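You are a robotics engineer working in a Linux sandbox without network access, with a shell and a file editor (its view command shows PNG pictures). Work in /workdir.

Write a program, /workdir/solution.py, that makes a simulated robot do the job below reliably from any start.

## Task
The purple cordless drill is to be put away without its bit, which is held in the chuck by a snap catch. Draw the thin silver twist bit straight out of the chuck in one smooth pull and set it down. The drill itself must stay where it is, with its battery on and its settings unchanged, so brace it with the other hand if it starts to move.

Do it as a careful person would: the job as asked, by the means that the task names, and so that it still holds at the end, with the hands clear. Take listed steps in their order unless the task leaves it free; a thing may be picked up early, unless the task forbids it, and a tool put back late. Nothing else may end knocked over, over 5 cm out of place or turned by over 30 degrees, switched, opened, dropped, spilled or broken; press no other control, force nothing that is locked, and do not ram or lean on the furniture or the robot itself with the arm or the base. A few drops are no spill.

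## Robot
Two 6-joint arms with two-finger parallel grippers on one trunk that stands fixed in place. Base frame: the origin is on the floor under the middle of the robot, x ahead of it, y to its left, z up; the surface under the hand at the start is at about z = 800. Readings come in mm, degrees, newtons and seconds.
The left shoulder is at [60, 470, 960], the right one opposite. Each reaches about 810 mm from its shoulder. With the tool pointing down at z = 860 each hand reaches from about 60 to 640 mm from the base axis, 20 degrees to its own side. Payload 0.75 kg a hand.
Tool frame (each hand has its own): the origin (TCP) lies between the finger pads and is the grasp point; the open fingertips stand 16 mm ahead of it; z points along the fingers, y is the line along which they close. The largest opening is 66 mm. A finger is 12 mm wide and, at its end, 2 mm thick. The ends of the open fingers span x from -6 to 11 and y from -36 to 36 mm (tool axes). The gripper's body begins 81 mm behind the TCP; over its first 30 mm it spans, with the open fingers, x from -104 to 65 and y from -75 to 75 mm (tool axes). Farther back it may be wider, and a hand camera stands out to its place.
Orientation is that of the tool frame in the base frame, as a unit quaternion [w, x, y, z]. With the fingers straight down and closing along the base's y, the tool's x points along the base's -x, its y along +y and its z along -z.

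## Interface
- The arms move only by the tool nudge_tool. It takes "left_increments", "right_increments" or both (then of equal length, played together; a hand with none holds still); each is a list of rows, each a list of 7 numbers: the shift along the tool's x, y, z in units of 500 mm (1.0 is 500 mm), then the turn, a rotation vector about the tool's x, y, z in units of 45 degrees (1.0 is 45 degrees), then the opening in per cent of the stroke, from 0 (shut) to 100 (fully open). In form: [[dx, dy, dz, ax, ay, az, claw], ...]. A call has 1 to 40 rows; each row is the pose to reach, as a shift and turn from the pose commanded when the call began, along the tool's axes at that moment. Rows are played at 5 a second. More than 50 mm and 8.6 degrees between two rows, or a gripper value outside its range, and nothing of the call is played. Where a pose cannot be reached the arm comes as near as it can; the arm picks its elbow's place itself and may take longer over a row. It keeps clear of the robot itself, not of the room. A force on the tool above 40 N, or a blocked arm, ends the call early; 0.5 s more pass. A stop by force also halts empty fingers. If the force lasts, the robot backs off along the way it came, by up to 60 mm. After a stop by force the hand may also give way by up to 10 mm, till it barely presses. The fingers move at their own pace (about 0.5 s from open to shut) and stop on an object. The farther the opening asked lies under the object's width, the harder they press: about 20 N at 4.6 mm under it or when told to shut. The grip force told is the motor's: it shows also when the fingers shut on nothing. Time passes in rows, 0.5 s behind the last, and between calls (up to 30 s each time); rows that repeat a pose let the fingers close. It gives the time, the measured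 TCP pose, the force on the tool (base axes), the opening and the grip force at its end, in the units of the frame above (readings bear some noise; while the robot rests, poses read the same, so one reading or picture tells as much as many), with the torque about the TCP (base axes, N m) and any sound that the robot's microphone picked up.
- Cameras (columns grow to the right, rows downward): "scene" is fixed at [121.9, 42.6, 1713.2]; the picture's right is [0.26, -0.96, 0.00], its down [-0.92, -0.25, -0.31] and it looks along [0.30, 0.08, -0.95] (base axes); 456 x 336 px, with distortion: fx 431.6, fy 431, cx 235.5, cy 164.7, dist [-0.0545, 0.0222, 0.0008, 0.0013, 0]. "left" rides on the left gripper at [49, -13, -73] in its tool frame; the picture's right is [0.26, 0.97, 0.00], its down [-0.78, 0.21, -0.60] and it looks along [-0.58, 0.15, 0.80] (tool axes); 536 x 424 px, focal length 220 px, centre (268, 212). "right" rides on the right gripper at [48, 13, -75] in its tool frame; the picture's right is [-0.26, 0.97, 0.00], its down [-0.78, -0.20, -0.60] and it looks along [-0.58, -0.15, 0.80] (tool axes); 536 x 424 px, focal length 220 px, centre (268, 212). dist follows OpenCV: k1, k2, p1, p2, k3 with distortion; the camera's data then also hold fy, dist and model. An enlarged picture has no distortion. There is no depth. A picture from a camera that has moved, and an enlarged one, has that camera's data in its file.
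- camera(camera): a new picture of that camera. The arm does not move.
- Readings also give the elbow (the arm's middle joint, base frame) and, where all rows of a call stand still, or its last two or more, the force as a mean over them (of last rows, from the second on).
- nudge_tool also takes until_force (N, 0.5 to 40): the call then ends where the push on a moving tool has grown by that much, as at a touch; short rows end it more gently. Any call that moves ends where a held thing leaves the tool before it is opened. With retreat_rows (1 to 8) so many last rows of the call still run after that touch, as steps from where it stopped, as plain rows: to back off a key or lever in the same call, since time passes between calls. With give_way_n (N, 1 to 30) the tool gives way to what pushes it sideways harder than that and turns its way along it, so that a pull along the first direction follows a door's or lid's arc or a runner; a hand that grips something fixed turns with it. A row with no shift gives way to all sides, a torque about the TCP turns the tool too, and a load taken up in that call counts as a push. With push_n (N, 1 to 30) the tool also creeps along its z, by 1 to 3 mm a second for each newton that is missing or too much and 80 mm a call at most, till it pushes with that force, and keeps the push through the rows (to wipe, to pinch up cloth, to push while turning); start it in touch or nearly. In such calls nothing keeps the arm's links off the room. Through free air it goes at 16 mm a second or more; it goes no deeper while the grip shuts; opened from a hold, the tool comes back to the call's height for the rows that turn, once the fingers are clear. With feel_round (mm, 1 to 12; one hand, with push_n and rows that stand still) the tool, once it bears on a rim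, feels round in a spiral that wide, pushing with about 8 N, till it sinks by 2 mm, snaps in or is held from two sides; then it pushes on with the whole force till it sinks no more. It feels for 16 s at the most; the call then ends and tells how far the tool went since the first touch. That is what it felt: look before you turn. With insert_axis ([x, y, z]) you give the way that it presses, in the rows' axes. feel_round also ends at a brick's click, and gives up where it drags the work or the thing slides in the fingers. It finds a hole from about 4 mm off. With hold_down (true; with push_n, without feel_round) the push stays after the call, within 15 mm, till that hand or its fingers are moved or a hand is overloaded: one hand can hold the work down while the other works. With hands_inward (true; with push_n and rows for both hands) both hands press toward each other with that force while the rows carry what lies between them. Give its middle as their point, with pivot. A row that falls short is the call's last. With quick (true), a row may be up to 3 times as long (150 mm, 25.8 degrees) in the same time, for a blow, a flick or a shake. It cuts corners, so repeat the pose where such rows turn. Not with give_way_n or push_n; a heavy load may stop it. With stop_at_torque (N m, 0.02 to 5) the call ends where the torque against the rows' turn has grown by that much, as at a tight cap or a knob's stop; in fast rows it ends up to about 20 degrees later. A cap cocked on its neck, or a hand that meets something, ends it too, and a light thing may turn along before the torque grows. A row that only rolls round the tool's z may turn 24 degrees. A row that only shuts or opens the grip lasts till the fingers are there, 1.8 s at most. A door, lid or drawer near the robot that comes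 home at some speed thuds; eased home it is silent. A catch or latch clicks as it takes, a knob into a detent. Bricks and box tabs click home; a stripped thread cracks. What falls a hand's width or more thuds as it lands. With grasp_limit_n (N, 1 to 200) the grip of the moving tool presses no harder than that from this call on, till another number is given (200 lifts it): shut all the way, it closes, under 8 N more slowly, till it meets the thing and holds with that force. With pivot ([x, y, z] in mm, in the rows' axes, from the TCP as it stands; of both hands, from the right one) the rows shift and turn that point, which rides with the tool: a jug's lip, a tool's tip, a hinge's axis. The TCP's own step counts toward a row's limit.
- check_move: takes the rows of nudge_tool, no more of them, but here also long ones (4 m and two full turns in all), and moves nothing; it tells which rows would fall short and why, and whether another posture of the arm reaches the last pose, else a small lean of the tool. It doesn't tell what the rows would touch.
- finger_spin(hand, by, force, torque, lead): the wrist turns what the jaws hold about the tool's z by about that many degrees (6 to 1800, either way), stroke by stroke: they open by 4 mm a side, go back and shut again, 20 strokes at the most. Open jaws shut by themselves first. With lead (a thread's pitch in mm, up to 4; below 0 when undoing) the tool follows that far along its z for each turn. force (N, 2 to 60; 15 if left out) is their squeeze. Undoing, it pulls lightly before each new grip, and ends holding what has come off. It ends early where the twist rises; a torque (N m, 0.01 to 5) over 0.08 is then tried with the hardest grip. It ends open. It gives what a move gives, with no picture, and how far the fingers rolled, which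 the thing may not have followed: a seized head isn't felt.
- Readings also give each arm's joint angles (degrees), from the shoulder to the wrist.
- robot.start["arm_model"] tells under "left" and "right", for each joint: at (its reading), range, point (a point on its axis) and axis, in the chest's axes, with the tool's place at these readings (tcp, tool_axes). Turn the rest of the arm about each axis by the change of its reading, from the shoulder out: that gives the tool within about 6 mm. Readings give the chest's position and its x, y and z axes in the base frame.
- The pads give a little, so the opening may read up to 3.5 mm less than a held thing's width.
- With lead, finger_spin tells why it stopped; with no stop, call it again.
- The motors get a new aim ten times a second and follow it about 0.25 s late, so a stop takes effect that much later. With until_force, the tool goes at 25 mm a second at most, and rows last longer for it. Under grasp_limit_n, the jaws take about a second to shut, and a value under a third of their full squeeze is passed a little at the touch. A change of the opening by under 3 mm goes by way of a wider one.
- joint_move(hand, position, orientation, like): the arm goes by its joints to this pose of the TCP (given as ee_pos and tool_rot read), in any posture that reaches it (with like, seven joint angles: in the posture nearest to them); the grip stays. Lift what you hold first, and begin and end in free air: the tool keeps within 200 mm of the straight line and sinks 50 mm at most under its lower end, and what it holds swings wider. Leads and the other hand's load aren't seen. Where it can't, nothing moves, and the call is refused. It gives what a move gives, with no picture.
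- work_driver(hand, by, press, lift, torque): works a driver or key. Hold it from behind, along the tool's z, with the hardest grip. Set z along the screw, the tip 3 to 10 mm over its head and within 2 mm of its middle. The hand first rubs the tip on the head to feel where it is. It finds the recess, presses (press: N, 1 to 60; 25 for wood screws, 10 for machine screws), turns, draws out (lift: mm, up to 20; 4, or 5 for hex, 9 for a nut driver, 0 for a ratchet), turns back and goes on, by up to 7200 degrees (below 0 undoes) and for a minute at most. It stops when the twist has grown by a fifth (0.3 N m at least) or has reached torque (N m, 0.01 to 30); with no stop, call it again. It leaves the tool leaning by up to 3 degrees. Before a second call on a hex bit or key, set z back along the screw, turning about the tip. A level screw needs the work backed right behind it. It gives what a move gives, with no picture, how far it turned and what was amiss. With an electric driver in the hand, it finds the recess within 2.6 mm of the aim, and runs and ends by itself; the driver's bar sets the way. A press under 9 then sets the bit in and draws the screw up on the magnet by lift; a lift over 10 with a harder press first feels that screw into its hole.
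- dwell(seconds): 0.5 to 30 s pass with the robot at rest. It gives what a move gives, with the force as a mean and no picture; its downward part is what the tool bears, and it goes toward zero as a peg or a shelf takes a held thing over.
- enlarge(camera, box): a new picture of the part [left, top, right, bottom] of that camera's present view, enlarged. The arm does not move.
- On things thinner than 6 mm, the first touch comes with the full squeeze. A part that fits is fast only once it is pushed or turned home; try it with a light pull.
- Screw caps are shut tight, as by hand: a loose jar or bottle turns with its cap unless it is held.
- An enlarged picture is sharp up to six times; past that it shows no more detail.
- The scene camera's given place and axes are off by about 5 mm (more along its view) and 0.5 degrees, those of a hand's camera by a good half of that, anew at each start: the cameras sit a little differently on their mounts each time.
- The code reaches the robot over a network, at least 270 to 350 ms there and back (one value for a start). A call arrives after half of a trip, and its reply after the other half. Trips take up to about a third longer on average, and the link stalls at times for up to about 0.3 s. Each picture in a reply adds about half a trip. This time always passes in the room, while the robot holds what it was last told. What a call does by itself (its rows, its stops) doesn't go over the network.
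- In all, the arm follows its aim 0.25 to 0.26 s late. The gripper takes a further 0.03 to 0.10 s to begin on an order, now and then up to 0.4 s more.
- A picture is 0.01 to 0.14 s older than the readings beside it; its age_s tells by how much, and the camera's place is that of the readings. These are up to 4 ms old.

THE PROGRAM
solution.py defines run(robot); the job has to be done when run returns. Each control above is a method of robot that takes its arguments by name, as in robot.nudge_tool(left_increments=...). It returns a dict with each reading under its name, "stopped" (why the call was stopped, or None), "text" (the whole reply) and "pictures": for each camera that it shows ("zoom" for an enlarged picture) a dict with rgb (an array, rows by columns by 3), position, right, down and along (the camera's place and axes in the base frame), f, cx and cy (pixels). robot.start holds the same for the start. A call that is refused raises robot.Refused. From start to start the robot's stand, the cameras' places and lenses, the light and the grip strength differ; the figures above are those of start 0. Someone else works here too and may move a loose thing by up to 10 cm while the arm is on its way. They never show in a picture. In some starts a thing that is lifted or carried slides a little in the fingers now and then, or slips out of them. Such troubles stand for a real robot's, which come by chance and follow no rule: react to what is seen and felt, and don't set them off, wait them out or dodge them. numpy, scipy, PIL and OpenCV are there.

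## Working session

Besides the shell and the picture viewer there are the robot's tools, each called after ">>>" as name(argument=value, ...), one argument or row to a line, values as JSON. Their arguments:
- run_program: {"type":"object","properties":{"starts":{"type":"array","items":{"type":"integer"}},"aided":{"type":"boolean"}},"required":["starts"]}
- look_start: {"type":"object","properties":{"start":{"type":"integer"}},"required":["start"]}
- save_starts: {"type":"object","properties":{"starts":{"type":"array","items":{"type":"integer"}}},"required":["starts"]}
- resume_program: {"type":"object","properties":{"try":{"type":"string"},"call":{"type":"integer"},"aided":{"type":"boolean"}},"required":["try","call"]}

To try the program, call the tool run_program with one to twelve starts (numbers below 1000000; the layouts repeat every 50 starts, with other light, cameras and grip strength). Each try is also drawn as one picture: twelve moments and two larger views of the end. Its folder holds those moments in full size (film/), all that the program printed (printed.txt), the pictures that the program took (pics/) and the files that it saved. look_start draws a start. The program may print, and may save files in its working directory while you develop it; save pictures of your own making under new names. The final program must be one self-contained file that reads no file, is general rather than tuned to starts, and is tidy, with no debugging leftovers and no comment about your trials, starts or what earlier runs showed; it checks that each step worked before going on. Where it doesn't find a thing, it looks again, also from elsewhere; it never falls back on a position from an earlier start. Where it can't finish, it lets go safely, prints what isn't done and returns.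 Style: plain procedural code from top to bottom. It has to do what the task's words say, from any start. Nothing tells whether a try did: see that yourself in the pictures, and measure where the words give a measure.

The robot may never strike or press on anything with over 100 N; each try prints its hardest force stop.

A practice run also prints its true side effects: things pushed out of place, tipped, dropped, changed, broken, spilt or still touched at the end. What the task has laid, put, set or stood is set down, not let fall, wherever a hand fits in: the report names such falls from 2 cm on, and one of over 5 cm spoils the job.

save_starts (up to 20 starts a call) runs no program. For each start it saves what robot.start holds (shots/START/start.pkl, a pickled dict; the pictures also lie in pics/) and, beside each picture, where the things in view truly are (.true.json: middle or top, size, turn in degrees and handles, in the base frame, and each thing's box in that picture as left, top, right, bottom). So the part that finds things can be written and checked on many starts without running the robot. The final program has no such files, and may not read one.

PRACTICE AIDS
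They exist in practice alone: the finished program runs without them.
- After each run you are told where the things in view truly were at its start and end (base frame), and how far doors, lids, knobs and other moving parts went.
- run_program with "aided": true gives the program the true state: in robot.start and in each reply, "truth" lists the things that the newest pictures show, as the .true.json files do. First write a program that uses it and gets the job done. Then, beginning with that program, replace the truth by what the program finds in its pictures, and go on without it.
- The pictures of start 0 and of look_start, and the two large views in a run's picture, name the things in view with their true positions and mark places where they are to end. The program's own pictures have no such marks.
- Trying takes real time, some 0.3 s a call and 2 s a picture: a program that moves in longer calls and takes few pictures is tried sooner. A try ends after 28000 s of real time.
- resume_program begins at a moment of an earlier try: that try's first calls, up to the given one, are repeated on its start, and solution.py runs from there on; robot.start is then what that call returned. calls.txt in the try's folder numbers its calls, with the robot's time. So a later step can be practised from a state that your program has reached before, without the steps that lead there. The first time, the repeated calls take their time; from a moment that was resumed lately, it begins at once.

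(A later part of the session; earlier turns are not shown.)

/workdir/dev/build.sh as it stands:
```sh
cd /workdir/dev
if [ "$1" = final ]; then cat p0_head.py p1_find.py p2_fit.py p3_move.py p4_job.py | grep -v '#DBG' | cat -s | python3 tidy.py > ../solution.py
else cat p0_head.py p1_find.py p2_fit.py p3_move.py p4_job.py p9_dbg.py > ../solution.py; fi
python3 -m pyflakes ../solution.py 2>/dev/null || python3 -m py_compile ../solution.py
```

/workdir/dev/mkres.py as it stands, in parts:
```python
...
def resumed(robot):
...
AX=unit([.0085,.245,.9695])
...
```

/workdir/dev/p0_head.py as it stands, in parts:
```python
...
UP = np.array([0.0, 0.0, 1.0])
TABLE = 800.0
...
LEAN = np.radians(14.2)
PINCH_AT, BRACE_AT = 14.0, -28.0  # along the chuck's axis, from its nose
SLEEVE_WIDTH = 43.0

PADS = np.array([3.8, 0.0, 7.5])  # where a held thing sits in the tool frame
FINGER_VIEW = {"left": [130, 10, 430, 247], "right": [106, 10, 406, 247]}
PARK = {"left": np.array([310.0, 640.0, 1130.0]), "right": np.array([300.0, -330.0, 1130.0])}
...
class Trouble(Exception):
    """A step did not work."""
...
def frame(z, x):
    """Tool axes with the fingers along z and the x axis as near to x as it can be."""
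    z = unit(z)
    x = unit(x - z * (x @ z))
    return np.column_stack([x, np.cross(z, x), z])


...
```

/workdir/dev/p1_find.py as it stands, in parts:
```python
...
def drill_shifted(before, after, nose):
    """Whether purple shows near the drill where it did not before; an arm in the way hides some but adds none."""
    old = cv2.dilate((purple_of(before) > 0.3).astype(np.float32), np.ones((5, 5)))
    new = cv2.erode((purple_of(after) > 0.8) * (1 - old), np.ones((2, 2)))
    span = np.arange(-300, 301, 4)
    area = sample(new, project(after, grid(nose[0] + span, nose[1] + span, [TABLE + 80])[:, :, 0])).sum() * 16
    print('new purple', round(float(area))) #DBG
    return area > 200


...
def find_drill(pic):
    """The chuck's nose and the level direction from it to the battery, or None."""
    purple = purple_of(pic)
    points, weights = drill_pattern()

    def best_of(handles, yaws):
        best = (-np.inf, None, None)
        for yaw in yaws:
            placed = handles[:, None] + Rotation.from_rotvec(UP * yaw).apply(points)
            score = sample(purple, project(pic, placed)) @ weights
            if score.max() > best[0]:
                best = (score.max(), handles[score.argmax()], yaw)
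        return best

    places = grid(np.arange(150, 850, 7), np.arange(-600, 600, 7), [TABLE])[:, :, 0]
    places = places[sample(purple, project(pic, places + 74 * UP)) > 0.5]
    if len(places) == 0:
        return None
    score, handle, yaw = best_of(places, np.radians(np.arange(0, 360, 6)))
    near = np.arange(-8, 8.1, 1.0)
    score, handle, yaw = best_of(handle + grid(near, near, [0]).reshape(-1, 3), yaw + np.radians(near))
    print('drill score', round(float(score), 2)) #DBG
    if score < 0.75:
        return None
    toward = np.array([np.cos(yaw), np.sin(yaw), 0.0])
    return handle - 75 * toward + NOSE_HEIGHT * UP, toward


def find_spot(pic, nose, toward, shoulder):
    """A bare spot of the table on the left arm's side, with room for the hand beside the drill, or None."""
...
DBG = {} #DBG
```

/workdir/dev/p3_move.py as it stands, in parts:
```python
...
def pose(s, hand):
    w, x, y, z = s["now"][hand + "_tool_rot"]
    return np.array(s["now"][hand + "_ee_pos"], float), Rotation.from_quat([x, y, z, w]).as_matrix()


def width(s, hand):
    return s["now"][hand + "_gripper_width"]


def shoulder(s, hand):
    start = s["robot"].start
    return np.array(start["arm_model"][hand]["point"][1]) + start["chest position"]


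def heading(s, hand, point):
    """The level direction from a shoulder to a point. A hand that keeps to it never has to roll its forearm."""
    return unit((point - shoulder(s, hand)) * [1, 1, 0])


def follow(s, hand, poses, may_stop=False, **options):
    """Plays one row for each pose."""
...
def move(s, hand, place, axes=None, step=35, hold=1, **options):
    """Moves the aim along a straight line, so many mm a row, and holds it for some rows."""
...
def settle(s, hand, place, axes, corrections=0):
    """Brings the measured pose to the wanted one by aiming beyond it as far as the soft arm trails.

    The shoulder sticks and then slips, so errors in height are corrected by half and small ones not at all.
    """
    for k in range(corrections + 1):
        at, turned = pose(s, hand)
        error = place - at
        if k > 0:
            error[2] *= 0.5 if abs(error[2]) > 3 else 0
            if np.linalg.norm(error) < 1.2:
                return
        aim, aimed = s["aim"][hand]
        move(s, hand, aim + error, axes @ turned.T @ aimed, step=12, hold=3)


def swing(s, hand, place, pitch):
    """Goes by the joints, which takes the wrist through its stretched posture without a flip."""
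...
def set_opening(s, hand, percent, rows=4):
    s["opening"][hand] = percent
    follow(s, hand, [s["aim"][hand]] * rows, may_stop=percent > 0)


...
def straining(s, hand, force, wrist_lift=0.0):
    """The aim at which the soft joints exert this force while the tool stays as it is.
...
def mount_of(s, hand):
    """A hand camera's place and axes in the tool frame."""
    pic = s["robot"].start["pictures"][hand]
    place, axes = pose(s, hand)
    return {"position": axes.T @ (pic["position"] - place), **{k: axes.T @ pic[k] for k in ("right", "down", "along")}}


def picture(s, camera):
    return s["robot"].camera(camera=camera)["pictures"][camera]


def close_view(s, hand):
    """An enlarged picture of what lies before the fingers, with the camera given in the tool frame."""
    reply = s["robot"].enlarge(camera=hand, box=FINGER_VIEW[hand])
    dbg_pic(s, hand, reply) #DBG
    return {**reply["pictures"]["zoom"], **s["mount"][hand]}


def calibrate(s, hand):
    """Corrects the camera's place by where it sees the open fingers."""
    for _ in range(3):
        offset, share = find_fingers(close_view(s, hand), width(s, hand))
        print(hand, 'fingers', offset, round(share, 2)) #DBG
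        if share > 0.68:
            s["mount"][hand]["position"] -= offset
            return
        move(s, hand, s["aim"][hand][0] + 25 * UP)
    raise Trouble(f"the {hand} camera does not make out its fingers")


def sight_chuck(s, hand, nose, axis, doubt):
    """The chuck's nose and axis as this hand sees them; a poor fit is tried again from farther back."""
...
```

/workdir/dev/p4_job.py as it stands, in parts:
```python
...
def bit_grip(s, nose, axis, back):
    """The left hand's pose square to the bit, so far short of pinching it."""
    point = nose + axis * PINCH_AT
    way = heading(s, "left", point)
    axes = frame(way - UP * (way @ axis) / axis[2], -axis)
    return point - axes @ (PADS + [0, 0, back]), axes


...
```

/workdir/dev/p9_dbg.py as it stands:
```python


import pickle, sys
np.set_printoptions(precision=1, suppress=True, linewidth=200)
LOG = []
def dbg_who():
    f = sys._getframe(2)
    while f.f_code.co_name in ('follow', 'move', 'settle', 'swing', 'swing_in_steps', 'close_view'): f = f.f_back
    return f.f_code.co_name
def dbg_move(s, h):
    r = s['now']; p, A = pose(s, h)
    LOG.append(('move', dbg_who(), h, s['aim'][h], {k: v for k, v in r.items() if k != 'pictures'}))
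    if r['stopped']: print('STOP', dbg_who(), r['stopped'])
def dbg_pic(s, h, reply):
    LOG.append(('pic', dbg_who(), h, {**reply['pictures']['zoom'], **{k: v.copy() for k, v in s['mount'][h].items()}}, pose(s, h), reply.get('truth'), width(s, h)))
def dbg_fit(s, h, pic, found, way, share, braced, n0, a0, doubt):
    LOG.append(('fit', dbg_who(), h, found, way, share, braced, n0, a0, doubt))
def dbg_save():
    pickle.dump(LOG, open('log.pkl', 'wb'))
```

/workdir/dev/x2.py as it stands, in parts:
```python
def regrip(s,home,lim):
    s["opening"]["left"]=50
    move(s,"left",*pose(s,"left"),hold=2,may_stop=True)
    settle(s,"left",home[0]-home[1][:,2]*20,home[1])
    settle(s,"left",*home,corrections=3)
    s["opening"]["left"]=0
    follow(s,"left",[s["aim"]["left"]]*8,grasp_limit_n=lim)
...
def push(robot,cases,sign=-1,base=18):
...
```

>>> resume_program(
  try="022_start3",
  call=39,
)

```text
start 3: the program ran to its end; ended at 307 s after 142 calls; force stops 0; side effects: chuck is still touched; drill bit is still touched; picture: runs/033_start3/film.png
truly, at the start (base frame, mm): drill chuck middle [516.0, 90.0, 963.0], turned to -0.0 degrees (shut 0.0, open 360.0); twist bit middle [516.0, 100.0, 1001.0], turned -92.0 degrees; drill clutch ring middle [515.0, 83.0, 933.0], turned to 300.0 degrees (shut 0.0, open 300.0); drill gear switch middle [514.0, 37.0, 898.0], slid to 0.0 (shut 0.0, open 10.0); drill trigger middle [516.0, 121.0, 897.0], slid to -0.0 (shut 0.0, open 8.0); drill direction switch middle [520.0, 100.0, 887.0], slid to -4.0 (shut -4.0, open 4.0); cordless drill middle [515.0, 123.0, 862.0], turned -92.0 degrees; drill battery middle [520.0, 239.0, 859.0], turned -92.0 degrees; battery latch middle [558.0, 234.0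, 889.0], turned to -0.0 degrees (shut 0.0, open 10.0)
truly, at the end (base frame, mm): drill chuck middle [514.0, 89.0, 963.0], turned to -1.5 degrees (shut 0.0, open 360.0); twist bit middle [514.0, 99.0, 1001.0], turned -93.0 degrees; drill clutch ring middle [514.0, 82.0, 933.0], turned to 300.0 degrees (shut 0.0, open 300.0); drill trigger middle [515.0, 120.0, 897.0], slid to -0.0 (shut 0.0, open 8.0); drill direction switch middle [519.0, 99.0, 887.0], slid to -4.0 (shut -4.0, open 4.0); cordless drill middle [514.0, 122.0, 862.0], turned -91.0 degrees; battery latch middle [556.0, 234.0, 889.0], turned to -0.0 degrees (shut 0.0, open 10.0); drill battery middle [518.0, 238.0, 859.0], turned -91.0 degrees; guitar tone knob middle [670.0, -133.0, 853.0], turned to 150.0 degrees (shut 0.0, open 300.0); guitar volume knob middle [698.0, -149.0, 853.0], turned to 0.0 degrees (shut 0.0, open 300.0); pickup selector switch middle [727.0, -163.0, 858.0], turned to -28.0 degrees (shut -28.0, open 28.0); electric guitar middle [1066.0, -248.0, 829.0], turned -30.0 degrees
truly, parts that move: drill chuck turns from 0 (shut) to 360 (open) degrees: -0 at the start, -1.5 to 1 on the way, -1.5 at the end; drill clutch ring turns from 0 (shut) to 300 (open) degrees: 300 at the start, 300 to 300 on the way, 300 at the end; drill gear switch slides from 0 (shut) to 10 (open) mm: 0 at the start, 0 to 0 on the way, 0 at the end; drill trigger slides from 0 (shut) to 8 (open) mm: -0 at the start, -0 to -0 on the way, -0 at the end; drill direction switch slides from -4 (shut) to 4 (open) mm: -4 at the start, -4 to -4 on the way, -4 at the end; battery latch turns from 0 (shut) to 10 (open) degrees: -0 at the start, -0 to -0 on the way, -0 at the end; guitar tone knob turns from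 0 (shut) to 300 (open) degrees: 150 at the start, 150 to 150 on the way, 150 at the end; guitar volume knob turns from 0 (shut) to 300 (open) degrees: 0 at the start, 0 to 0 on the way, 0 at the end
z11.4 t23 r0 p0 g33 w2.8 | 2.8 (1.2 0.9) w3.1 | 7.1 (1.0 1.5) w2.9  
z6.5 t29 r0 p0 g33 w3.0 | 4.0 (1.1 1.3) w2.8 | 6.9 (0.9 1.8) w2.8  
z3.0 t30 r0 p0 g33 w1.4 | 0.4 (1.3 1.2) w1.3 | 0.5 (1.2 2.1) w1.3 | 0.6 (1.3 2.5) w1.3 | 0.7 (1.3 2.4) w1.3 | 0.8 (1.3 3.2) w1.3  
z1.6 t28 r0 p0 g33 w0.8 | 0.8 (1.3 1.2) w0.8 | 0.9 (1.2 2.0) w0.8 | 1.1 (1.3 2.4) w0.8 | 8.7 (1.3 1.3) w1.4  
z1.6 t29 r0 p0 g33 w0.7 | 0.7 (1.3 1.4) w0.7 | 0.8 (1.2 2.3) w0.7 | 0.9 (1.3 2.4) w0.7 | 8.2 (1.3 1.3) w1.4  
z-0.7 t30 r0 p0 g33 w0.3 | 0.9 (1.2 1.1) w0.3 | 3.8 (1.1 1.4) w0.3 | 6.4 (1.1 1.7) w0.2  
z-1.0 t29 r0 p0 g32 w0.1 | 2.2 (1.3 1.0) w0.4 | 4.1 (1.2 1.6) w0.0 | 6.9 (1.2 1.8) w0.0  
z-1.7 t27 r0 p0 g32 w0.1 | 3.0 (1.3 0.9) w0.2 | 6.5 (1.3 1.4) w0.1  
z-3.9 t30 r0 p0 g32 w0.1 | 2.6 (1.2 1.0) w0.1 | 6.1 (1.1 1.6) w0.1  
z-5.3 t27 r0 p0 g31 w0.0 | 4.7 (1.3 0.9) w0.0 | 9.6 (1.3 1.1) w0.0  
z6.3 t28 r8 p0 g33 w4.0 | 3.3 (1.2 1.2) w3.8 | 6.2 (1.1 1.5) w3.5  
z6.1 t26 r16 p0 g33 w5.8 | 0.4 (1.2 1.0) w5.6 | 0.6 (1.1 1.8) w5.5 | 3.5 (1.1 1.8) w5.5 | 5.8 (1.1 2.3) w5.5 | 7.4 (1.1 2.5) w5.5  
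z-0.8 t30 r8 p0 g33 w1.4 | 0.9 (1.2 0.9) w1.3 | 1.0 (1.2 1.8) w1.2 | 1.2 (1.2 2.4) w1.2 | 1.5 (1.2 2.6) w1.2 | 2.1 (1.3 2.5) w1.2  
z-0.7 t28 r16 p0 g33 w4.0 | 0.7 (1.3 1.1) w3.3 | 0.8 (1.2 1.9) w3.5 | 0.9 (1.3 2.2) w3.5 | 1.2 (1.3 2.8) w3.5 | 1.3 (1.3 2.9) w3.5
```

```bash
cd /workdir/dev; grep -n "54.5" ../runs/022_start0/calls.txt; cat x2.py > x.py; cat >> x.py <<'EOF'
def run(robot): push(robot,[(z,5,200,r,0) for r in (0,5) for z in (7,5,3.5,2,.5,-1,-3)],base=24)
EOF
python3 mkres.py 022_start0 pull x.py
```

```text
35:35 54.5 s nudge_tool
```

>>> resume_program(
  try="022_start0",
  call=35,
)

```text
start 0: the program ran to its end; ended at 242 s after 104 calls; force stops 0; side effects: chuck is still touched; drill bit is still touched; picture: runs/034_start0/film.png
truly, at the start (base frame, mm): drill chuck middle [416.0, 90.0, 963.0], turned to -0.0 degrees (shut 0.0, open 360.0); drill clutch ring middle [415.0, 83.0, 933.0], turned to 300.0 degrees (shut 0.0, open 300.0); drill trigger middle [416.0, 121.0, 897.0], slid to -0.0 (shut 0.0, open 8.0); drill gear switch middle [414.0, 37.0, 898.0], slid to 0.0 (shut 0.0, open 10.0); cordless drill middle [415.0, 123.0, 862.0], turned -92.0 degrees; drill battery middle [420.0, 239.0, 859.0], turned -92.0 degrees; guitar tone knob middle [570.0, -133.0, 853.0], turned to 150.0 degrees (shut 0.0, open 300.0); guitar volume knob middle [598.0, -149.0, 853.0], turned to 0.0 degrees (shut 0.0, open 300.0)
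truly, at the end (base frame, mm): drill chuck middle [412.0, 88.0, 963.0], turned to 3.3 degrees (shut 0.0, open 360.0); drill clutch ring middle [412.0, 80.0, 933.0], turned to 300.0 degrees (shut 0.0, open 300.0); drill trigger middle [414.0, 119.0, 897.0], slid to -0.0 (shut 0.0, open 8.0); drill gear switch middle [411.0, 35.0, 898.0], slid to 0.0 (shut 0.0, open 10.0); cordless drill middle [413.0, 121.0, 862.0], turned -92.0 degrees; drill battery middle [418.0, 237.0, 860.0], turned -92.0 degrees; guitar tone knob middle [570.0, -133.0, 853.0], turned to 150.0 degrees (shut 0.0, open 300.0); guitar volume knob middle [598.0, -149.0, 853.0], turned to 0.0 degrees (shut 0.0, open 300.0); hex key middle [681.0, 179.0, 806.0], turned -90.0 degrees; parts tray middle [722.0, 224.0, 820.0], turned -93.0 degrees; electric guitar middle [966.0, -248.0, 829.0], turned -30.0 degrees
truly, parts that move: drill chuck turns from 0 (shut) to 360 (open) degrees: -0 at the start, -0 to 3.5 on the way, 3.3 at the end; drill clutch ring turns from 0 (shut) to 300 (open) degrees: 300 at the start, 300 to 300 on the way, 300 at the end; drill trigger slides from 0 (shut) to 8 (open) mm: -0 at the start, -0 to -0 on the way, -0 at the end; drill gear switch slides from 0 (shut) to 10 (open) mm: 0 at the start, 0 to 0 on the way, 0 at the end; guitar tone knob turns from 0 (shut) to 300 (open) degrees: 150 at the start, 150 to 150 on the way, 150 at the end; guitar volume knob turns from 0 (shut) to 300 (open) degrees: 0 at the start, 0 to 0 on the way, 0 at the end
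z5.6 t19 r0 p0 g20 w3.4 | 11.3 (1.0 1.4) w3.4  
z4.0 t21 r0 p0 g20 w3.1 | 12.6 (1.1 0.9) w3.3  
z2.0 t22 r0 p0 g20 w1.4 | -0.1 (1.4 1.8) w1.4 | 3.6 (1.3 2.3) w1.4 | 13.0 (1.3 2.0) w1.7  
z0.6 t21 r0 p0 g20 w0.7 | 12.4 (1.1 1.5) w1.7  
z-0.8 t19 r0 p0 g19 w0.5 | 10.3 (1.3 1.4) w1.0  
z-2.7 t23 r0 p0 g20 w0.0 | 14.1 (1.3 1.3) w0.8  
z-4.3 t23 r0 p0 g20 w0.0 | 14.0 (1.3 1.0) w0.5  
z5.8 t23 r5 p0 g19 w3.9 | 15.7 (1.0 1.4) w3.9  
z4.2 t21 r5 p0 g20 w3.7 | 12.7 (1.4 1.3) w3.8  
z2.6 t22 r5 p0 g20 w2.8 | -0.2 (1.3 1.7) w2.2 | 13.4 (1.3 1.7) w2.4  
z0.7 t19 r5 p0 g20 w1.5 | 9.6 (1.3 1.1) w1.5  
z-1.0 t24 r5 p0 g20 w1.2 | 15.0 (1.3 1.1) w1.6  
z-1.7 t22 r5 p0 g20 w1.0 | 12.1 (1.3 1.2) w1.1  
z-4.2 t20 r5 p0 g20 w0.6 | 9.9 (1.4 1.4) w0.6
```

```bash
cd /workdir/dev; cat >> x2.py <<'EOF'
def bit_t(s):
    rep=s["robot"].camera(camera="left")
    T={x["name"]:np.array(x["centre"]) for x in rep["truth"]}
    return T.get("twist bit",np.full(3,np.nan)),T.get("drill chuck",np.full(3,np.nan))
def heard(s): return ",".join(l[7:] for l in s["now"]["text"].split("\n") if l.startswith("heard"))
def trials(robot,cases):
    s=resumed(robot);B0=np.array(B0_)
    follow(s, "right", [straining(s, "right", -AX * force) for force in (0, 4, 8, 10, 10)])
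    for z,dt,roll,stroke in cases:
        P,A=bit_grip(s,*s["seen"],z-PADS[2]);pt=P+AX*dt+A@[3.8,0,z]
        A=A@Rotation.from_rotvec([0,0,roll],degrees=True).as_matrix()
        home=(pt-A@[3.8,0,z],A)
        regrip(s,home,200);p0,R0=pose(s,"left");g=s["now"]["left_gripper_force"];w=width(s,"left");off=home[1].T@(p0-home[0])
        print('z%.1f t%.0f r%d g%.0f w%.1f'%(z-off[2],14+dt-off[0],roll,g,w),end=' ')
        follow(s,"left",[straining(s,"left",AX*f,l) for f,l in stroke],may_stop=True)
        pop=heard(s);rise=(pose(s,"left")[0]-p0)@AX;b,c=bit_t(s)
        print('rise %.0f slide %.0f w%.1f F%.0f'%(rise,rise-(b-B0)@AX,width(s,"left"),np.linalg.norm(s["now"]["left_wrist_force"])),pop,(s["now"]["stopped"] or "")[:16],end=' ')
        if "pop" in pop:
            sl=rise-(b-B0)@AX
            settle(s,"left",p0+AX*(sl+26),R0,corrections=3)
            for k in range(3):
                b,c=bit_t(s);e=b-B0;e=e-AX*(e@AX)
                settle(s,"left",pose(s,"left")[0]-e,R0,corrections=1)
            snd=""
            for k in range(5):
                move(s,"left",s["aim"]["left"][0]-AX*12,step=3,may_stop=True);snd+=heard(s)
                if snd:break
            print('back',bit_t(s)[0]-B0,snd,end='')
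            if "click" not in snd: print();break
        print()
    dbg_save()
def ramp(rate,top=6,pre=((11,0),(20,0),(27,0))):
    return list(pre)+[(31,l) for l in np.arange(rate,top+rate-.01,rate)]
EOF
cat x2.py > x.py; cat >> x.py <<'EOF'
B0_=[416,100,1001]
def run(robot): trials(robot,[(z,-3,0,ramp(r)) for r in (2,) for z in (3,3,3,6,6,0,0)])
EOF
python3 mkres.py 022_start0 pull x.py
```

```text
(no output)
```

>>> resume_program(
  try="022_start0",
  call=35,
  aided=true,
)

```text
start 0: the program ran to its end; ended at 96 s after 27 calls; force stops 0; side effects: chuck is still touched; drill bit is still touched; picture: runs/035_start0/film.png
truly, at the start (base frame, mm): drill chuck middle [416.0, 90.0, 963.0], turned to -0.0 degrees (shut 0.0, open 360.0); drill clutch ring middle [415.0, 83.0, 933.0], turned to 300.0 degrees (shut 0.0, open 300.0); drill trigger middle [416.0, 121.0, 897.0], slid to -0.0 (shut 0.0, open 8.0); drill gear switch middle [414.0, 37.0, 898.0], slid to 0.0 (shut 0.0, open 10.0); cordless drill middle [415.0, 123.0, 862.0], turned -92.0 degrees; drill battery middle [420.0, 239.0, 859.0], turned -92.0 degrees; guitar tone knob middle [570.0, -133.0, 853.0], turned to 150.0 degrees (shut 0.0, open 300.0); guitar volume knob middle [598.0, -149.0, 853.0], turned to 0.0 degrees (shut 0.0, open 300.0)
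truly, at the end (base frame, mm): drill chuck middle [416.0, 89.0, 963.0], turned to 0.8 degrees (shut 0.0, open 360.0); twist bit middle [421.0, 102.0, 1017.0], turned -87.0 degrees; drill clutch ring middle [416.0, 81.0, 933.0], turned to 300.0 degrees (shut 0.0, open 300.0); drill gear switch middle [414.0, 35.0, 898.0], slid to 0.0 (shut 0.0, open 10.0); cordless drill middle [415.0, 122.0, 862.0], turned -92.0 degrees; drill battery middle [420.0, 238.0, 859.0], turned -92.0 degrees; guitar tone knob middle [570.0, -133.0, 853.0], turned to 150.0 degrees (shut 0.0, open 300.0); guitar volume knob middle [598.0, -149.0, 853.0], turned to 0.0 degrees (shut 0.0, open 300.0); hex key middle [681.0, 179.0, 806.0], turned -90.0 degrees; parts tray middle [722.0, 224.0, 820.0], turned -93.0 degrees; electric guitar middle [966.0, -248.0, 829.0], turned -30.0 degrees
truly, parts that move: drill chuck turns from 0 (shut) to 360 (open) degrees: -0 at the start, -0 to 1 on the way, 0.8 at the end; drill clutch ring turns from 0 (shut) to 300 (open) degrees: 300 at the start, 300 to 300 on the way, 300 at the end; drill trigger slides from 0 (shut) to 8 (open) mm: -0 at the start, -0 to -0 on the way, -0 at the end; drill gear switch slides from 0 (shut) to 10 (open) mm: 0 at the start, 0 to 0 on the way, 0 at the end; guitar tone knob turns from 0 (shut) to 300 (open) degrees: 150 at the start, 150 to 150 on the way, 150 at the end; guitar volume knob turns from 0 (shut) to 300 (open) degrees: 0 at the start, 0 to 0 on the way, 0 at the end
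z1.9 t12 r0 g20 w1.5 rise 50 slide -2 w1.3 F8 pop  back [ 5.  2. 16.]
```

```bash
cd /workdir/dev; python3 - <<'EOF'
s=open('p0_head.py').read()
s=s.replace('PINCH_AT, BRACE_AT = 14.0, -28.0','PINCH_AT, BRACE_AT = 12.0, -28.0')
s=s.replace('''PADS = np.array([3.8, 0.0, 7.5])  # where a held thing sits in the tool frame
''','''# Where the bit and the sleeve sit in the tool frame. The bit is held best just behind the raised fingertips,
# where the fingers close to SEATED_WIDTH.
BIT_SEAT, SLEEVE_SEAT = np.array([3.8, 0.0, 2.8]), np.array([3.8, 0.0, 6.0])
SEATED_WIDTH = 1.4
''')
open('p0_head.py','w').write(s)
s=open('p3_move.py').read()
s=s.replace('''        if k > 0:
            error[2] *= 0.5 if abs(error[2]) > 3 else 0
            if np.linalg.norm(error) < 1.2:
                return''','''        if k > 0:
            error[2] *= 0.5 if abs(error[2]) > 3 else 0
            if np.linalg.norm(error) < 1.0 and abs(error @ axes[:, 2]) < 0.6:
                return''')
open('p3_move.py','w').write(s)
EOF
cat > p4_job.py <<'EOF'

# The steps of the job

def pitch_of(s, hand):
    return -np.degrees(np.arcsin(np.clip(s["aim"][hand][1][2, 2], -1, 1)))


def swing_in_steps(s, hand, place, pitch):
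    start, first = s["aim"][hand][0], pitch_of(s, hand)
    count = max(1, int(np.ceil(abs(pitch - first) / 46)))
    for f in np.arange(1, count + 1) / count:
        swing(s, hand, start + (place - start) * f, first + (pitch - first) * f)


def park(s, hand):
    """Opens a hand, lifts it off its work and takes it aside, above the drill's height."""
    if s["opening"][hand] < 100:
        set_opening(s, hand, 100)
    place, axes = s["aim"][hand]
    if place[2] < 1070:
        move(s, hand, place + 40 * UP - 25 * axes[:, 2], step=15, may_stop=True)
        move(s, hand, np.r_[(place - 70 * axes[:, 2])[:2], 1100], may_stop=True)
    swing_in_steps(s, hand, PARK[hand], 45 if pitch_of(s, hand) < 45 else 80)


def survey(s):
    """The chuck's nose and axis and a spot for the bit: from the scene camera, else from the left hand."""
    pic = s["scene"] = picture(s, "scene")
    drill = None
    for pitch, lookout in ((None, None), (60, [330, 260, 1160]), (90, [330, 300, 1160]), (60, [400, 120, 1180])):
        if lookout:
            swing_in_steps(s, "left", np.array(lookout, float), pitch)
            pic = picture(s, "left")
        drill = drill or find_drill(pic)
        if drill:
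            nose, toward = drill
            spot = find_spot(pic, nose, toward, shoulder(s, "left"))
            if spot is not None:
                print('survey', nose, spot) #DBG
                return nose, toward * np.sin(LEAN) + UP * np.cos(LEAN), spot
    raise Trouble("no bare spot for the bit is in view" if drill else "the drill is not in view")


def bit_grip(s, nose, axis, back):
    """The left hand's pose square to the bit, so far short of pinching it."""
    point = nose + axis * PINCH_AT
    way = heading(s, "left", point)
    axes = frame(way - UP * (way @ axis) / axis[2], -axis)
    return point - axes @ (BIT_SEAT + [0, 0, back]), axes


def sleeve_grip(s, nose, axis, back):
    """The right hand's pose with its pads along the chuck's axis, just above the nose and so far short of it."""
    point = nose + axis * 8
    axes = frame(heading(s, "right", point) + 0.07 * UP, -axis)
    return point - axes @ (SLEEVE_SEAT + [0, 0, back]), axes


def surround(s, hand, grip, nose, axis):
    """Brings an open hand level round the bit, looking on the way; gives the chuck as that hand sees it."""
    high = nose + 120 * UP - 120 * heading(s, hand, nose)
    swing_in_steps(s, hand, high, 40)
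    swing(s, hand, high, -4)
    calibrate(s, hand)
    if drill_shifted(s["scene"], picture(s, "scene"), nose):
        raise Trouble("the drill has been moved")
    move(s, hand, *grip(s, nose, axis, 95), hold=2)
    seen = sight_chuck(s, hand, nose, axis, 50)
    for back in (50, 18, 0):
        settle(s, hand, *grip(s, *seen, back))
        seen = sight_chuck(s, hand, *seen, 12)
    return seen


def brace(s, nose, axis):
    """Closes the right hand on the chuck's sleeve, coming down over the bit so that the chuck stays in view."""
    place, axes = sleeve_grip(s, *surround(s, "right", sleeve_grip, nose, axis), 0)
    settle(s, "right", place + axis * (BRACE_AT - 8), axes, corrections=3)
    set_opening(s, "right", 0)
    if abs(width(s, "right") - SLEEVE_WIDTH) > 4:
        raise Trouble("the right hand did not close on the chuck's sleeve")


def pinch(s, seen):
    """Closes the left hand on the bit, and again deeper or shallower till the width tells that it is seated."""
    settle(s, "left", *bit_grip(s, *seen, 30))
    place, axes = bit_grip(s, *seen, 0)
    s["opening"]["left"] = 50
    for tries_left in range(5, -1, -1):
        settle(s, "left", place, axes, corrections=3)
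        close_view(s, "left") #DBG
        off = axes.T @ (pose(s, "left")[0] - bit_grip(s, *seen, 0)[0]) #DBG
        set_opening(s, "left", 0)
        gap = width(s, "left")
        print('pinch', off, gap, s["now"]["left_gripper_force"]) #DBG
        if abs(gap - SEATED_WIDTH) < 0.45 or (tries_left == 0 and 0.3 < gap < 4):
            LOG.append(('seen', 'pinch', 'left', seen)) #DBG
            return
        set_opening(s, "left", 30, rows=2)
        if gap > 5:
            place = place + 4 * seen[1]
        else:
            place = place + axes[:, 2] * np.clip((gap - SEATED_WIDTH) * 1.8, -2.5, 1.6)
    raise Trouble("the left hand did not close on the bit")


def pull(s, axis):
    """Draws the bit out along the axis in one stroke while the right hand bears down.

    The arm takes up the strain and the wrist carries it through the catch, which keeps the shoulder's
    friction out of the force reading.
    """
    resting = s["aim"]["right"]
    follow(s, "right", [straining(s, "right", -axis * force) for force in (0, 4, 8, 10, 10)])
    before = pose(s, "left")[0]
    stroke = [straining(s, "left", axis * force, lift)
              for force, lift in ((11, 0), (20, 0), (27, 0), (31, 2), (31, 4), (31, 6))]
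    place, axes = stroke[-1]
    stroke += [(place + axis * farther, axes) for farther in (8, 18, 30, 42, 42)]
    follow(s, "left", stroke, may_stop=True)
    risen = (pose(s, "left")[0] - before) @ axis
    free = "pop" in s["now"]["text"] or (risen > 35 and width(s, "left") > 0.3)
    print('pull', "pop" in s["now"]["text"], round(risen), width(s, "left")) #DBG
    close_view(s, "left") #DBG
    move(s, "right", *resting, step=12, may_stop=True)
    if not free:
        raise Trouble("the bit stayed in the chuck")
    if risen < 50:
        move(s, "left", before + 90 * axis, step=12, may_stop=True)


def lay_down(s, spot):
    """Carries the bit to the spot, lowers it till the fingertips touch the table and lets go."""
    swing_in_steps(s, "left", spot + 170 * UP, 75)
    close_view(s, "left") #DBG
    move(s, "left", spot + 55 * UP, step=25)
    move(s, "left", spot + 38 * UP, step=6)
    touched = np.inf
    for _ in range(6):
        move(s, "left", s["aim"]["left"][0] - 36 * UP, step=1.0, may_stop=True, until_force=6)
        height = pose(s, "left")[0][2]
        if s["now"]["stopped"] and (height < TABLE + 23 or abs(height - touched) < 2):
            break
        touched = height
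    print('touch', height, width(s, "left")) #DBG
    close_view(s, "left") #DBG
    set_opening(s, "left", 20, rows=5)
    set_opening(s, "left", 50, rows=2)
    move(s, "left", s["aim"]["left"][0] + 45 * UP, step=15)
    set_opening(s, "left", 100, rows=2)
    close_view(s, "left") #DBG


def draw_bit(s):
    """Gets the bit out of the chuck and into the left hand, starting afresh where a step fails; gives its spot."""
    for tries_left in range(3, -1, -1):
        try:
            park(s, "left")
            park(s, "right")
            nose, axis, spot = survey(s)
            seen = surround(s, "left", bit_grip, nose, axis)
            settle(s, "left", *bit_grip(s, *seen, 85))
            brace(s, nose, axis)
            pinch(s, seen)
            pull(s, axis)
            return spot
        except (Trouble, s["robot"].Refused) as trouble:
            if tries_left == 0:
                raise
            print("Starting again:", trouble)


def run(robot):
    s = {"robot": robot, "now": robot.start, "opening": {"left": 100, "right": 100}}
    s["aim"] = {hand: pose(s, hand) for hand in PARK}
    s["mount"] = {hand: mount_of(s, hand) for hand in PARK}
    try:
        spot = draw_bit(s)
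        lay_down(s, spot)
        park(s, "left")
        park(s, "right")
    except (Trouble, robot.Refused) as trouble:
        print("Not done:", trouble)
    dbg_save() #DBG
EOF
python3 - <<'EOF'
s=open('/workdir/dev/p9_dbg.py').read()
s=s.replace("if r['stopped']: print('STOP', dbg_who(), r['stopped'])","if r['stopped'] and 'as was asked' not in r['stopped']: print('STOP', dbg_who(), r['stopped'][:90])")
open('/workdir/dev/p9_dbg.py','w').write(s)
s=open('/workdir/dev/p1_find.py').read()
s=s.replace("    print('new purple', round(float(area))) #DBG\n","    if area > 0: print('new purple', round(float(area))) #DBG\n").replace("    print('drill score', round(float(score), 2)) #DBG","    if score < 0.88: print('drill score', round(float(score), 2)) #DBG")
open('/workdir/dev/p1_find.py','w').write(s)
s=open('/workdir/dev/p3_move.py').read()
s=s.replace("        print(hand, 'fingers', offset, round(share, 2)) #DBG","        if share < 0.8: print(hand, 'fingers', offset, round(share, 2)) #DBG")
s=s.replace("        if share > 0.68:\n            return place","        if share < 0.75: print(hand, 'chuck share', round(share, 2), doubt) #DBG\n        if share > 0.68:\n            return place")
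open('/workdir/dev/p3_move.py','w').write(s)
EOF
sh build.sh
```

```text
(no output)
```

>>> run_program(
  starts=[3,1,8,10,17,27],
)

```text
start 3: the program ran to its end; ended at 99 s after 60 calls; force stops 0; side effects: none; picture: runs/036_start3/film.png
truly, at the start (base frame, mm): drill chuck middle [516.0, 90.0, 963.0], turned to -0.0 degrees (shut 0.0, open 360.0); twist bit middle [516.0, 100.0, 1001.0], turned -92.0 degrees; drill clutch ring middle [515.0, 83.0, 933.0], turned to 300.0 degrees (shut 0.0, open 300.0); drill gear switch middle [514.0, 37.0, 898.0], slid to 0.0 (shut 0.0, open 10.0); drill trigger middle [516.0, 121.0, 897.0], slid to -0.0 (shut 0.0, open 8.0); drill direction switch middle [520.0, 100.0, 887.0], slid to -4.0 (shut -4.0, open 4.0); cordless drill middle [515.0, 123.0, 862.0], turned -92.0 degrees; drill battery middle [520.0, 239.0, 859.0], turned -92.0 degrees; battery latch middle [558.0, 234.0, 889.0], turned to -0.0 degrees (shut 0.0, open 10.0)
truly, at the end (base frame, mm): drill chuck middle [516.0, 90.0, 963.0], turned to -0.4 degrees (shut 0.0, open 360.0); sanding block middle [630.0, 610.0, 815.0], turned -10.0 degrees
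truly, parts that move: drill chuck turns from 0 (shut) to 360 (open) degrees: -0 at the start, -0.4 to -0 on the way, -0.4 at the end; drill clutch ring turns from 0 (shut) to 300 (open) degrees: 300 at the start, 300 to 300 on the way, 300 at the end; drill gear switch slides from 0 (shut) to 10 (open) mm: 0 at the start, 0 to 0 on the way, 0 at the end; drill trigger slides from 0 (shut) to 8 (open) mm: -0 at the start, -0 to -0 on the way, -0 at the end; drill direction switch slides from -4 (shut) to 4 (open) mm: -4 at the start, -4 to -4 on the way, -4 at the end; battery latch turns from 0 (shut) to 10 (open) degrees: -0 at the start, -0 to -0 on the way, -0 at the end; guitar tone knob turns from 0 (shut) to 300 (open) degrees: 150 at the start, 150 to 150 on the way, 150 at the end; guitar volume knob turns from 0 (shut) to 300 (open) degrees: 0 at the start, 0 to 0 on the way, 0 at the end
survey [512.7  89.  992. ] [384.7 305.  800. ]
right fingers [-2.   0.1 -3.5] 0.77
pinch [ 1.5  0.4 -0.2] 1.1 33.5
pull True 98 1.0
touch 819.5 1.0

start 1: the program ran to its end; ended at 115 s after 65 calls; force stops 0; side effects: none; picture: runs/036_start1/film.png
truly, at the start (base frame, mm): drill chuck middle [415.0, 40.0, 963.0], turned to -0.0 degrees (shut 0.0, open 360.0); twist bit middle [416.0, 50.0, 1001.0], turned -92.0 degrees; drill clutch ring middle [415.0, 33.0, 933.0], turned to 300.0 degrees (shut 0.0, open 300.0); drill trigger middle [416.0, 71.0, 897.0], slid to -0.0 (shut 0.0, open 8.0); drill gear switch middle [414.0, -13.0, 898.0], slid to 0.0 (shut 0.0, open 10.0); drill direction switch middle [420.0, 50.0, 887.0], slid to -4.0 (shut -4.0, open 4.0); cordless drill middle [415.0, 73.0, 862.0], turned -92.0 degrees; battery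 latch middle [458.0, 184.0, 889.0], turned to -0.0 degrees (shut 0.0, open 10.0); drill battery middle [420.0, 189.0, 859.0], turned -92.0 degrees; guitar tone knob middle [570.0, -183.0, 853.0], turned to 150.0 degrees (shut 0.0, open 300.0); guitar volume knob middle [598.0, -199.0, 853.0], turned to 0.0 degrees (shut 0.0, open 300.0)
truly, at the end (base frame, mm): drill chuck middle [415.0, 40.0, 963.0], turned to 0.2 degrees (shut 0.0, open 360.0); sanding block middle [530.0, 560.0, 815.0], turned -10.0 degrees; drill gear switch middle [413.0, -14.0, 898.0], slid to 0.0 (shut 0.0, open 10.0); guitar tone knob middle [570.0, -183.0, 853.0], turned to 150.0 degrees (shut 0.0, open 300.0); drill clutch ring middle [415.0, 32.0, 933.0], turned to 300.0 degrees (shut 0.0, open 300.0); guitar volume knob middle [598.0, -199.0, 853.0], turned to 0.0 degrees (shut 0.0, open 300.0); twist bit middle [319.0, 357.0, 802.0], turned -115.0 degrees; yellow felt pad middle [620.0, 640.0, 823.0], turned -90.0 degrees; pickup selector switch middle [627.0, -213.0, 858.0], turned to -28.0 degrees (shut -28.0, open 28.0)
truly, parts that move: drill chuck turns from 0 (shut) to 360 (open) degrees: -0 at the start, -0 to 0.3 on the way, 0.2 at the end; drill clutch ring turns from 0 (shut) to 300 (open) degrees: 300 at the start, 300 to 300 on the way, 300 at the end; drill trigger slides from 0 (shut) to 8 (open) mm: -0 at the start, -0 to -0 on the way, -0 at the end; drill gear switch slides from 0 (shut) to 10 (open) mm: 0 at the start, 0 to 0 on the way, 0 at the end; drill direction switch slides from -4 (shut) to 4 (open) mm: -4 at the start, -4 to -4 on the way, -4 at the end; battery latch turns from 0 (shut) to 10 (open) degrees: -0 at the start, -0 to -0 on the way,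 -0 at the end; guitar tone knob turns from 0 (shut) to 300 (open) degrees: 150 at the start, 150 to 150 on the way, 150 at the end; guitar volume knob turns from 0 (shut) to 300 (open) degrees: 0 at the start, 0 to 0 on the way, 0 at the end
survey [399.2  62.4 992. ] [319.2 358.4 800. ]
pinch [3.8 1.7 0.1] 1.7 30.4
pull True 97 1.4
touch 818.2 1.4

start 8: the program ran to its end; ended at 103 s after 63 calls; force stops 0; side effects: none; picture: runs/036_start8/film.png
truly, at the start (base frame, mm): drill chuck middle [465.0, 40.0, 963.0], turned to -0.0 degrees (shut 0.0, open 360.0); drill clutch ring middle [465.0, 33.0, 933.0], turned to 300.0 degrees (shut 0.0, open 300.0); drill gear switch middle [464.0, -13.0, 898.0], slid to 0.0 (shut 0.0, open 10.0); drill trigger middle [466.0, 71.0, 897.0], slid to -0.0 (shut 0.0, open 8.0); cordless drill middle [465.0, 73.0, 862.0], turned -92.0 degrees; sanding block middle [580.0, 560.0, 815.0], turned -10.0 degrees; drill battery middle [470.0, 189.0, 859.0], turned -92.0 degrees; guitar tone knob middle [620.0, -183.0, 853.0], turned to 150.0 degrees (shut 0.0, open 300.0); yellow felt pad middle [670.0, 640.0, 823.0], turned -90.0 degrees
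truly, at the end (base frame, mm): drill chuck middle [465.0, 39.0, 963.0], turned to 1.2 degrees (shut 0.0, open 360.0); drill gear switch middle [463.0, -14.0, 898.0], slid to 0.0 (shut 0.0, open 10.0); sanding block middle [580.0, 560.0, 815.0], turned -10.0 degrees; drill clutch ring middle [464.0, 32.0, 933.0], turned to 300.0 degrees (shut 0.0, open 300.0); guitar tone knob middle [620.0, -183.0, 853.0], turned to 150.0 degrees (shut 0.0, open 300.0)
truly, parts that move: drill chuck turns from 0 (shut) to 360 (open) degrees: -0 at the start, -0 to 1.3 on the way, 1.2 at the end; drill clutch ring turns from 0 (shut) to 300 (open) degrees: 300 at the start, 300 to 300 on the way, 300 at the end; drill gear switch slides from 0 (shut) to 10 (open) mm: 0 at the start, 0 to 0 on the way, 0 at the end; drill trigger slides from 0 (shut) to 8 (open) mm: -0 at the start, -0 to -0 on the way, -0 at the end; guitar tone knob turns from 0 (shut) to 300 (open) degrees: 150 at the start, 150 to 150 on the way, 150 at the end; guitar volume knob turns from 0 (shut) to 300 (open) degrees: 0 at the start, 0 to 0 on the way, 0 at the end
survey [451.5  47.3 992. ] [335.5 283.3 800. ]
pinch [0.7 0.4 0.7] 1.0 33.2
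pull True 103 1.0
touch 816.7 1.0

start 10: the program ran to its end; ended at 105 s after 65 calls; force stops 0; side effects: none; picture: runs/036_start10/film.png
truly, at the start (base frame, mm): drill chuck middle [465.0, 140.0, 963.0], turned to -0.0 degrees (shut 0.0, open 360.0); twist bit middle [466.0, 150.0, 1001.0], turned -92.0 degrees; drill clutch ring middle [465.0, 133.0, 933.0], turned to 300.0 degrees (shut 0.0, open 300.0); drill gear switch middle [464.0, 87.0, 898.0], slid to 0.0 (shut 0.0, open 10.0); drill trigger middle [466.0, 171.0, 897.0], slid to -0.0 (shut 0.0, open 8.0); cordless drill middle [465.0, 173.0, 862.0], turned -92.0 degrees; battery latch middle [508.0, 285.0, 889.0], turned to -0.0 degrees (shut 0.0, open 10.0); drill battery middle [470.0, 289.0, 859.0], turned -92.0 degrees; guitar tone knob middle [620.0, -83.0, 853.0], turned to 150.0 degrees (shut 0.0, open 300.0); guitar volume knob middle [648.0, -99.0, 853.0], turned to 0.0 degrees (shut 0.0, open 300.0)
truly, at the end (base frame, mm): drill chuck middle [465.0, 140.0, 963.0], turned to 0.8 degrees (shut 0.0, open 360.0); twist bit middle [344.0, 387.0, 802.0], turned -110.0 degrees; sanding block middle [580.0, 660.0, 815.0], turned -10.0 degrees
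truly, parts that move: drill chuck turns from 0 (shut) to 360 (open) degrees: -0 at the start, -0 to 0.8 on the way, 0.8 at the end; drill clutch ring turns from 0 (shut) to 300 (open) degrees: 300 at the start, 300 to 300 on the way, 300 at the end; drill gear switch slides from 0 (shut) to 10 (open) mm: 0 at the start, 0 to 0 on the way, 0 at the end; drill trigger slides from 0 (shut) to 8 (open) mm: -0 at the start, -0 to -0 on the way, -0 at the end; battery latch turns from 0 (shut) to 10 (open) degrees: -0 at the start, -0 to -0 on the way, -0 at the end; guitar tone knob turns from 0 (shut) to 300 (open) degrees: 150 at the start, 150 to 150 on the way, 150 at the end; guitar volume knob turns from 0 (shut) to 300 (open) degrees: 0 at the start, 0 to 0 on the way, 0 at the end; pickup selector switch turns from -28 (shut) to 28 (open) degrees: -28 at the start, -28 to -28 on the way, -28 at the end
survey [462.8 159.2 992. ] [346.8 387.2 800. ]
pinch [4.9 0.9 0.5] 1.2 33.0
pull True 92 1.1
touch 819.3 1.1

start 17: the program ran to its end; ended at 99 s after 61 calls; force stops 0; side effects: none; picture: runs/036_start17/film.png
truly, at the start (base frame, mm): drill chuck middle [465.0, 90.0, 963.0], turned to -0.0 degrees (shut 0.0, open 360.0); twist bit middle [466.0, 100.0, 1001.0], turned -92.0 degrees; drill clutch ring middle [465.0, 83.0, 933.0], turned to 300.0 degrees (shut 0.0, open 300.0); drill trigger middle [466.0, 121.0, 897.0], slid to -0.0 (shut 0.0, open 8.0); cordless drill middle [465.0, 123.0, 862.0], turned -92.0 degrees; sanding block middle [580.0, 610.0, 815.0], turned -10.0 degrees; guitar tone knob middle [620.0, -133.0, 853.0], turned to 150.0 degrees (shut 0.0, open 300.0); drill battery middle [470.0, 239.0, 859.0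], turned -92.0 degrees; guitar volume knob middle [648.0, -149.0, 853.0], turned to 0.0 degrees (shut 0.0, open 300.0)
truly, at the end (base frame, mm): drill chuck middle [465.0, 90.0, 963.0], turned to -0.2 degrees (shut 0.0, open 360.0); sanding block middle [580.0, 610.0, 815.0], turned -10.0 degrees
truly, parts that move: drill chuck turns from 0 (shut) to 360 (open) degrees: -0 at the start, -0.2 to 0.1 on the way, -0.2 at the end; drill clutch ring turns from 0 (shut) to 300 (open) degrees: 300 at the start, 300 to 300 on the way, 300 at the end; drill trigger slides from 0 (shut) to 8 (open) mm: -0 at the start, -0 to -0 on the way, -0 at the end; guitar tone knob turns from 0 (shut) to 300 (open) degrees: 150 at the start, 150 to 150 on the way, 150 at the end; guitar volume knob turns from 0 (shut) to 300 (open) degrees: 0 at the start, 0 to 0 on the way, 0 at the end
survey [455.1  94.1 992. ] [339.1 310.1 800. ]
pinch [2.  0.8 0.1] 1.3 33.0
pull True 94 1.2
touch 818.1 1.2

start 27: the program ran to its end; ended at 163 s after 102 calls; force stops 0; side effects: none; picture: runs/036_start27/film.png
truly, at the start (base frame, mm): drill chuck middle [516.0, 90.0, 963.0], turned to -0.0 degrees (shut 0.0, open 360.0); twist bit middle [516.0, 100.0, 1001.0], turned -92.0 degrees; drill clutch ring middle [515.0, 83.0, 933.0], turned to 300.0 degrees (shut 0.0, open 300.0); drill trigger middle [516.0, 121.0, 897.0], slid to -0.0 (shut 0.0, open 8.0); drill direction switch middle [520.0, 100.0, 887.0], slid to -4.0 (shut -4.0, open 4.0); cordless drill middle [515.0, 123.0, 862.0], turned -92.0 degrees; drill gear switch middle [514.0, 37.0, 898.0], slid to 0.0 (shut 0.0, open 10.0); drill battery middle [520.0, 239.0, 859.0], turned -92.0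 degrees; battery latch middle [558.0, 234.0, 889.0], turned to -0.0 degrees (shut 0.0, open 10.0)
truly, at the end (base frame, mm): drill chuck middle [515.0, 89.0, 963.0], turned to 18.9 degrees (shut 0.0, open 360.0); twist bit middle [401.0, 381.0, 802.0], turned -98.0 degrees; sanding block middle [630.0, 610.0, 815.0], turned -10.0 degrees
truly, parts that move: drill chuck turns from 0 (shut) to 360 (open) degrees: -0 at the start, -5.7 to 18.9 on the way, 18.9 at the end; drill clutch ring turns from 0 (shut) to 300 (open) degrees: 300 at the start, 300 to 300 on the way, 300 at the end; drill trigger slides from 0 (shut) to 8 (open) mm: -0 at the start, -0 to -0 on the way, -0 at the end; drill direction switch slides from -4 (shut) to 4 (open) mm: -4 at the start, -4 to -4 on the way, -4 at the end; drill gear switch slides from 0 (shut) to 10 (open) mm: 0 at the start, 0 to 0 on the way, 0 at the end; battery latch turns from 0 (shut) to 10 (open) degrees: -0 at the start, -0 to -0 on the way, -0 at the end; guitar tone knob turns from 0 (shut) to 300 (open) degrees: 150 at the start, 150 to 150 on the way, 150 at the end; guitar volume knob turns from 0 (shut) to 300 (open) degrees: 0 at the start, 0 to 0 on the way, 0 at the end
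survey [518.7 103.  992. ] [402.7 371.  800. ]
left chuck share 0.32 50
left chuck share 0.0 12
left chuck share 0.46 12
left chuck share 0.41 12
Starting again: the left camera does not find the chuck
survey [523.1 103.1 992. ] [399.1 371.1 800. ]
left chuck share 0.27 50
left chuck share 0.0 12
left chuck share 0.0 12
left chuck share 0.46 12
Starting again: the left camera does not find the chuck
survey [518.7 101.  992. ] [402.7 373.  800. ]
left chuck share 0.0 50
pinch [ 0.1 -0.1 -0.2] 1.3 25.1
pull True 101 0.8
touch 818.0 0.8
```

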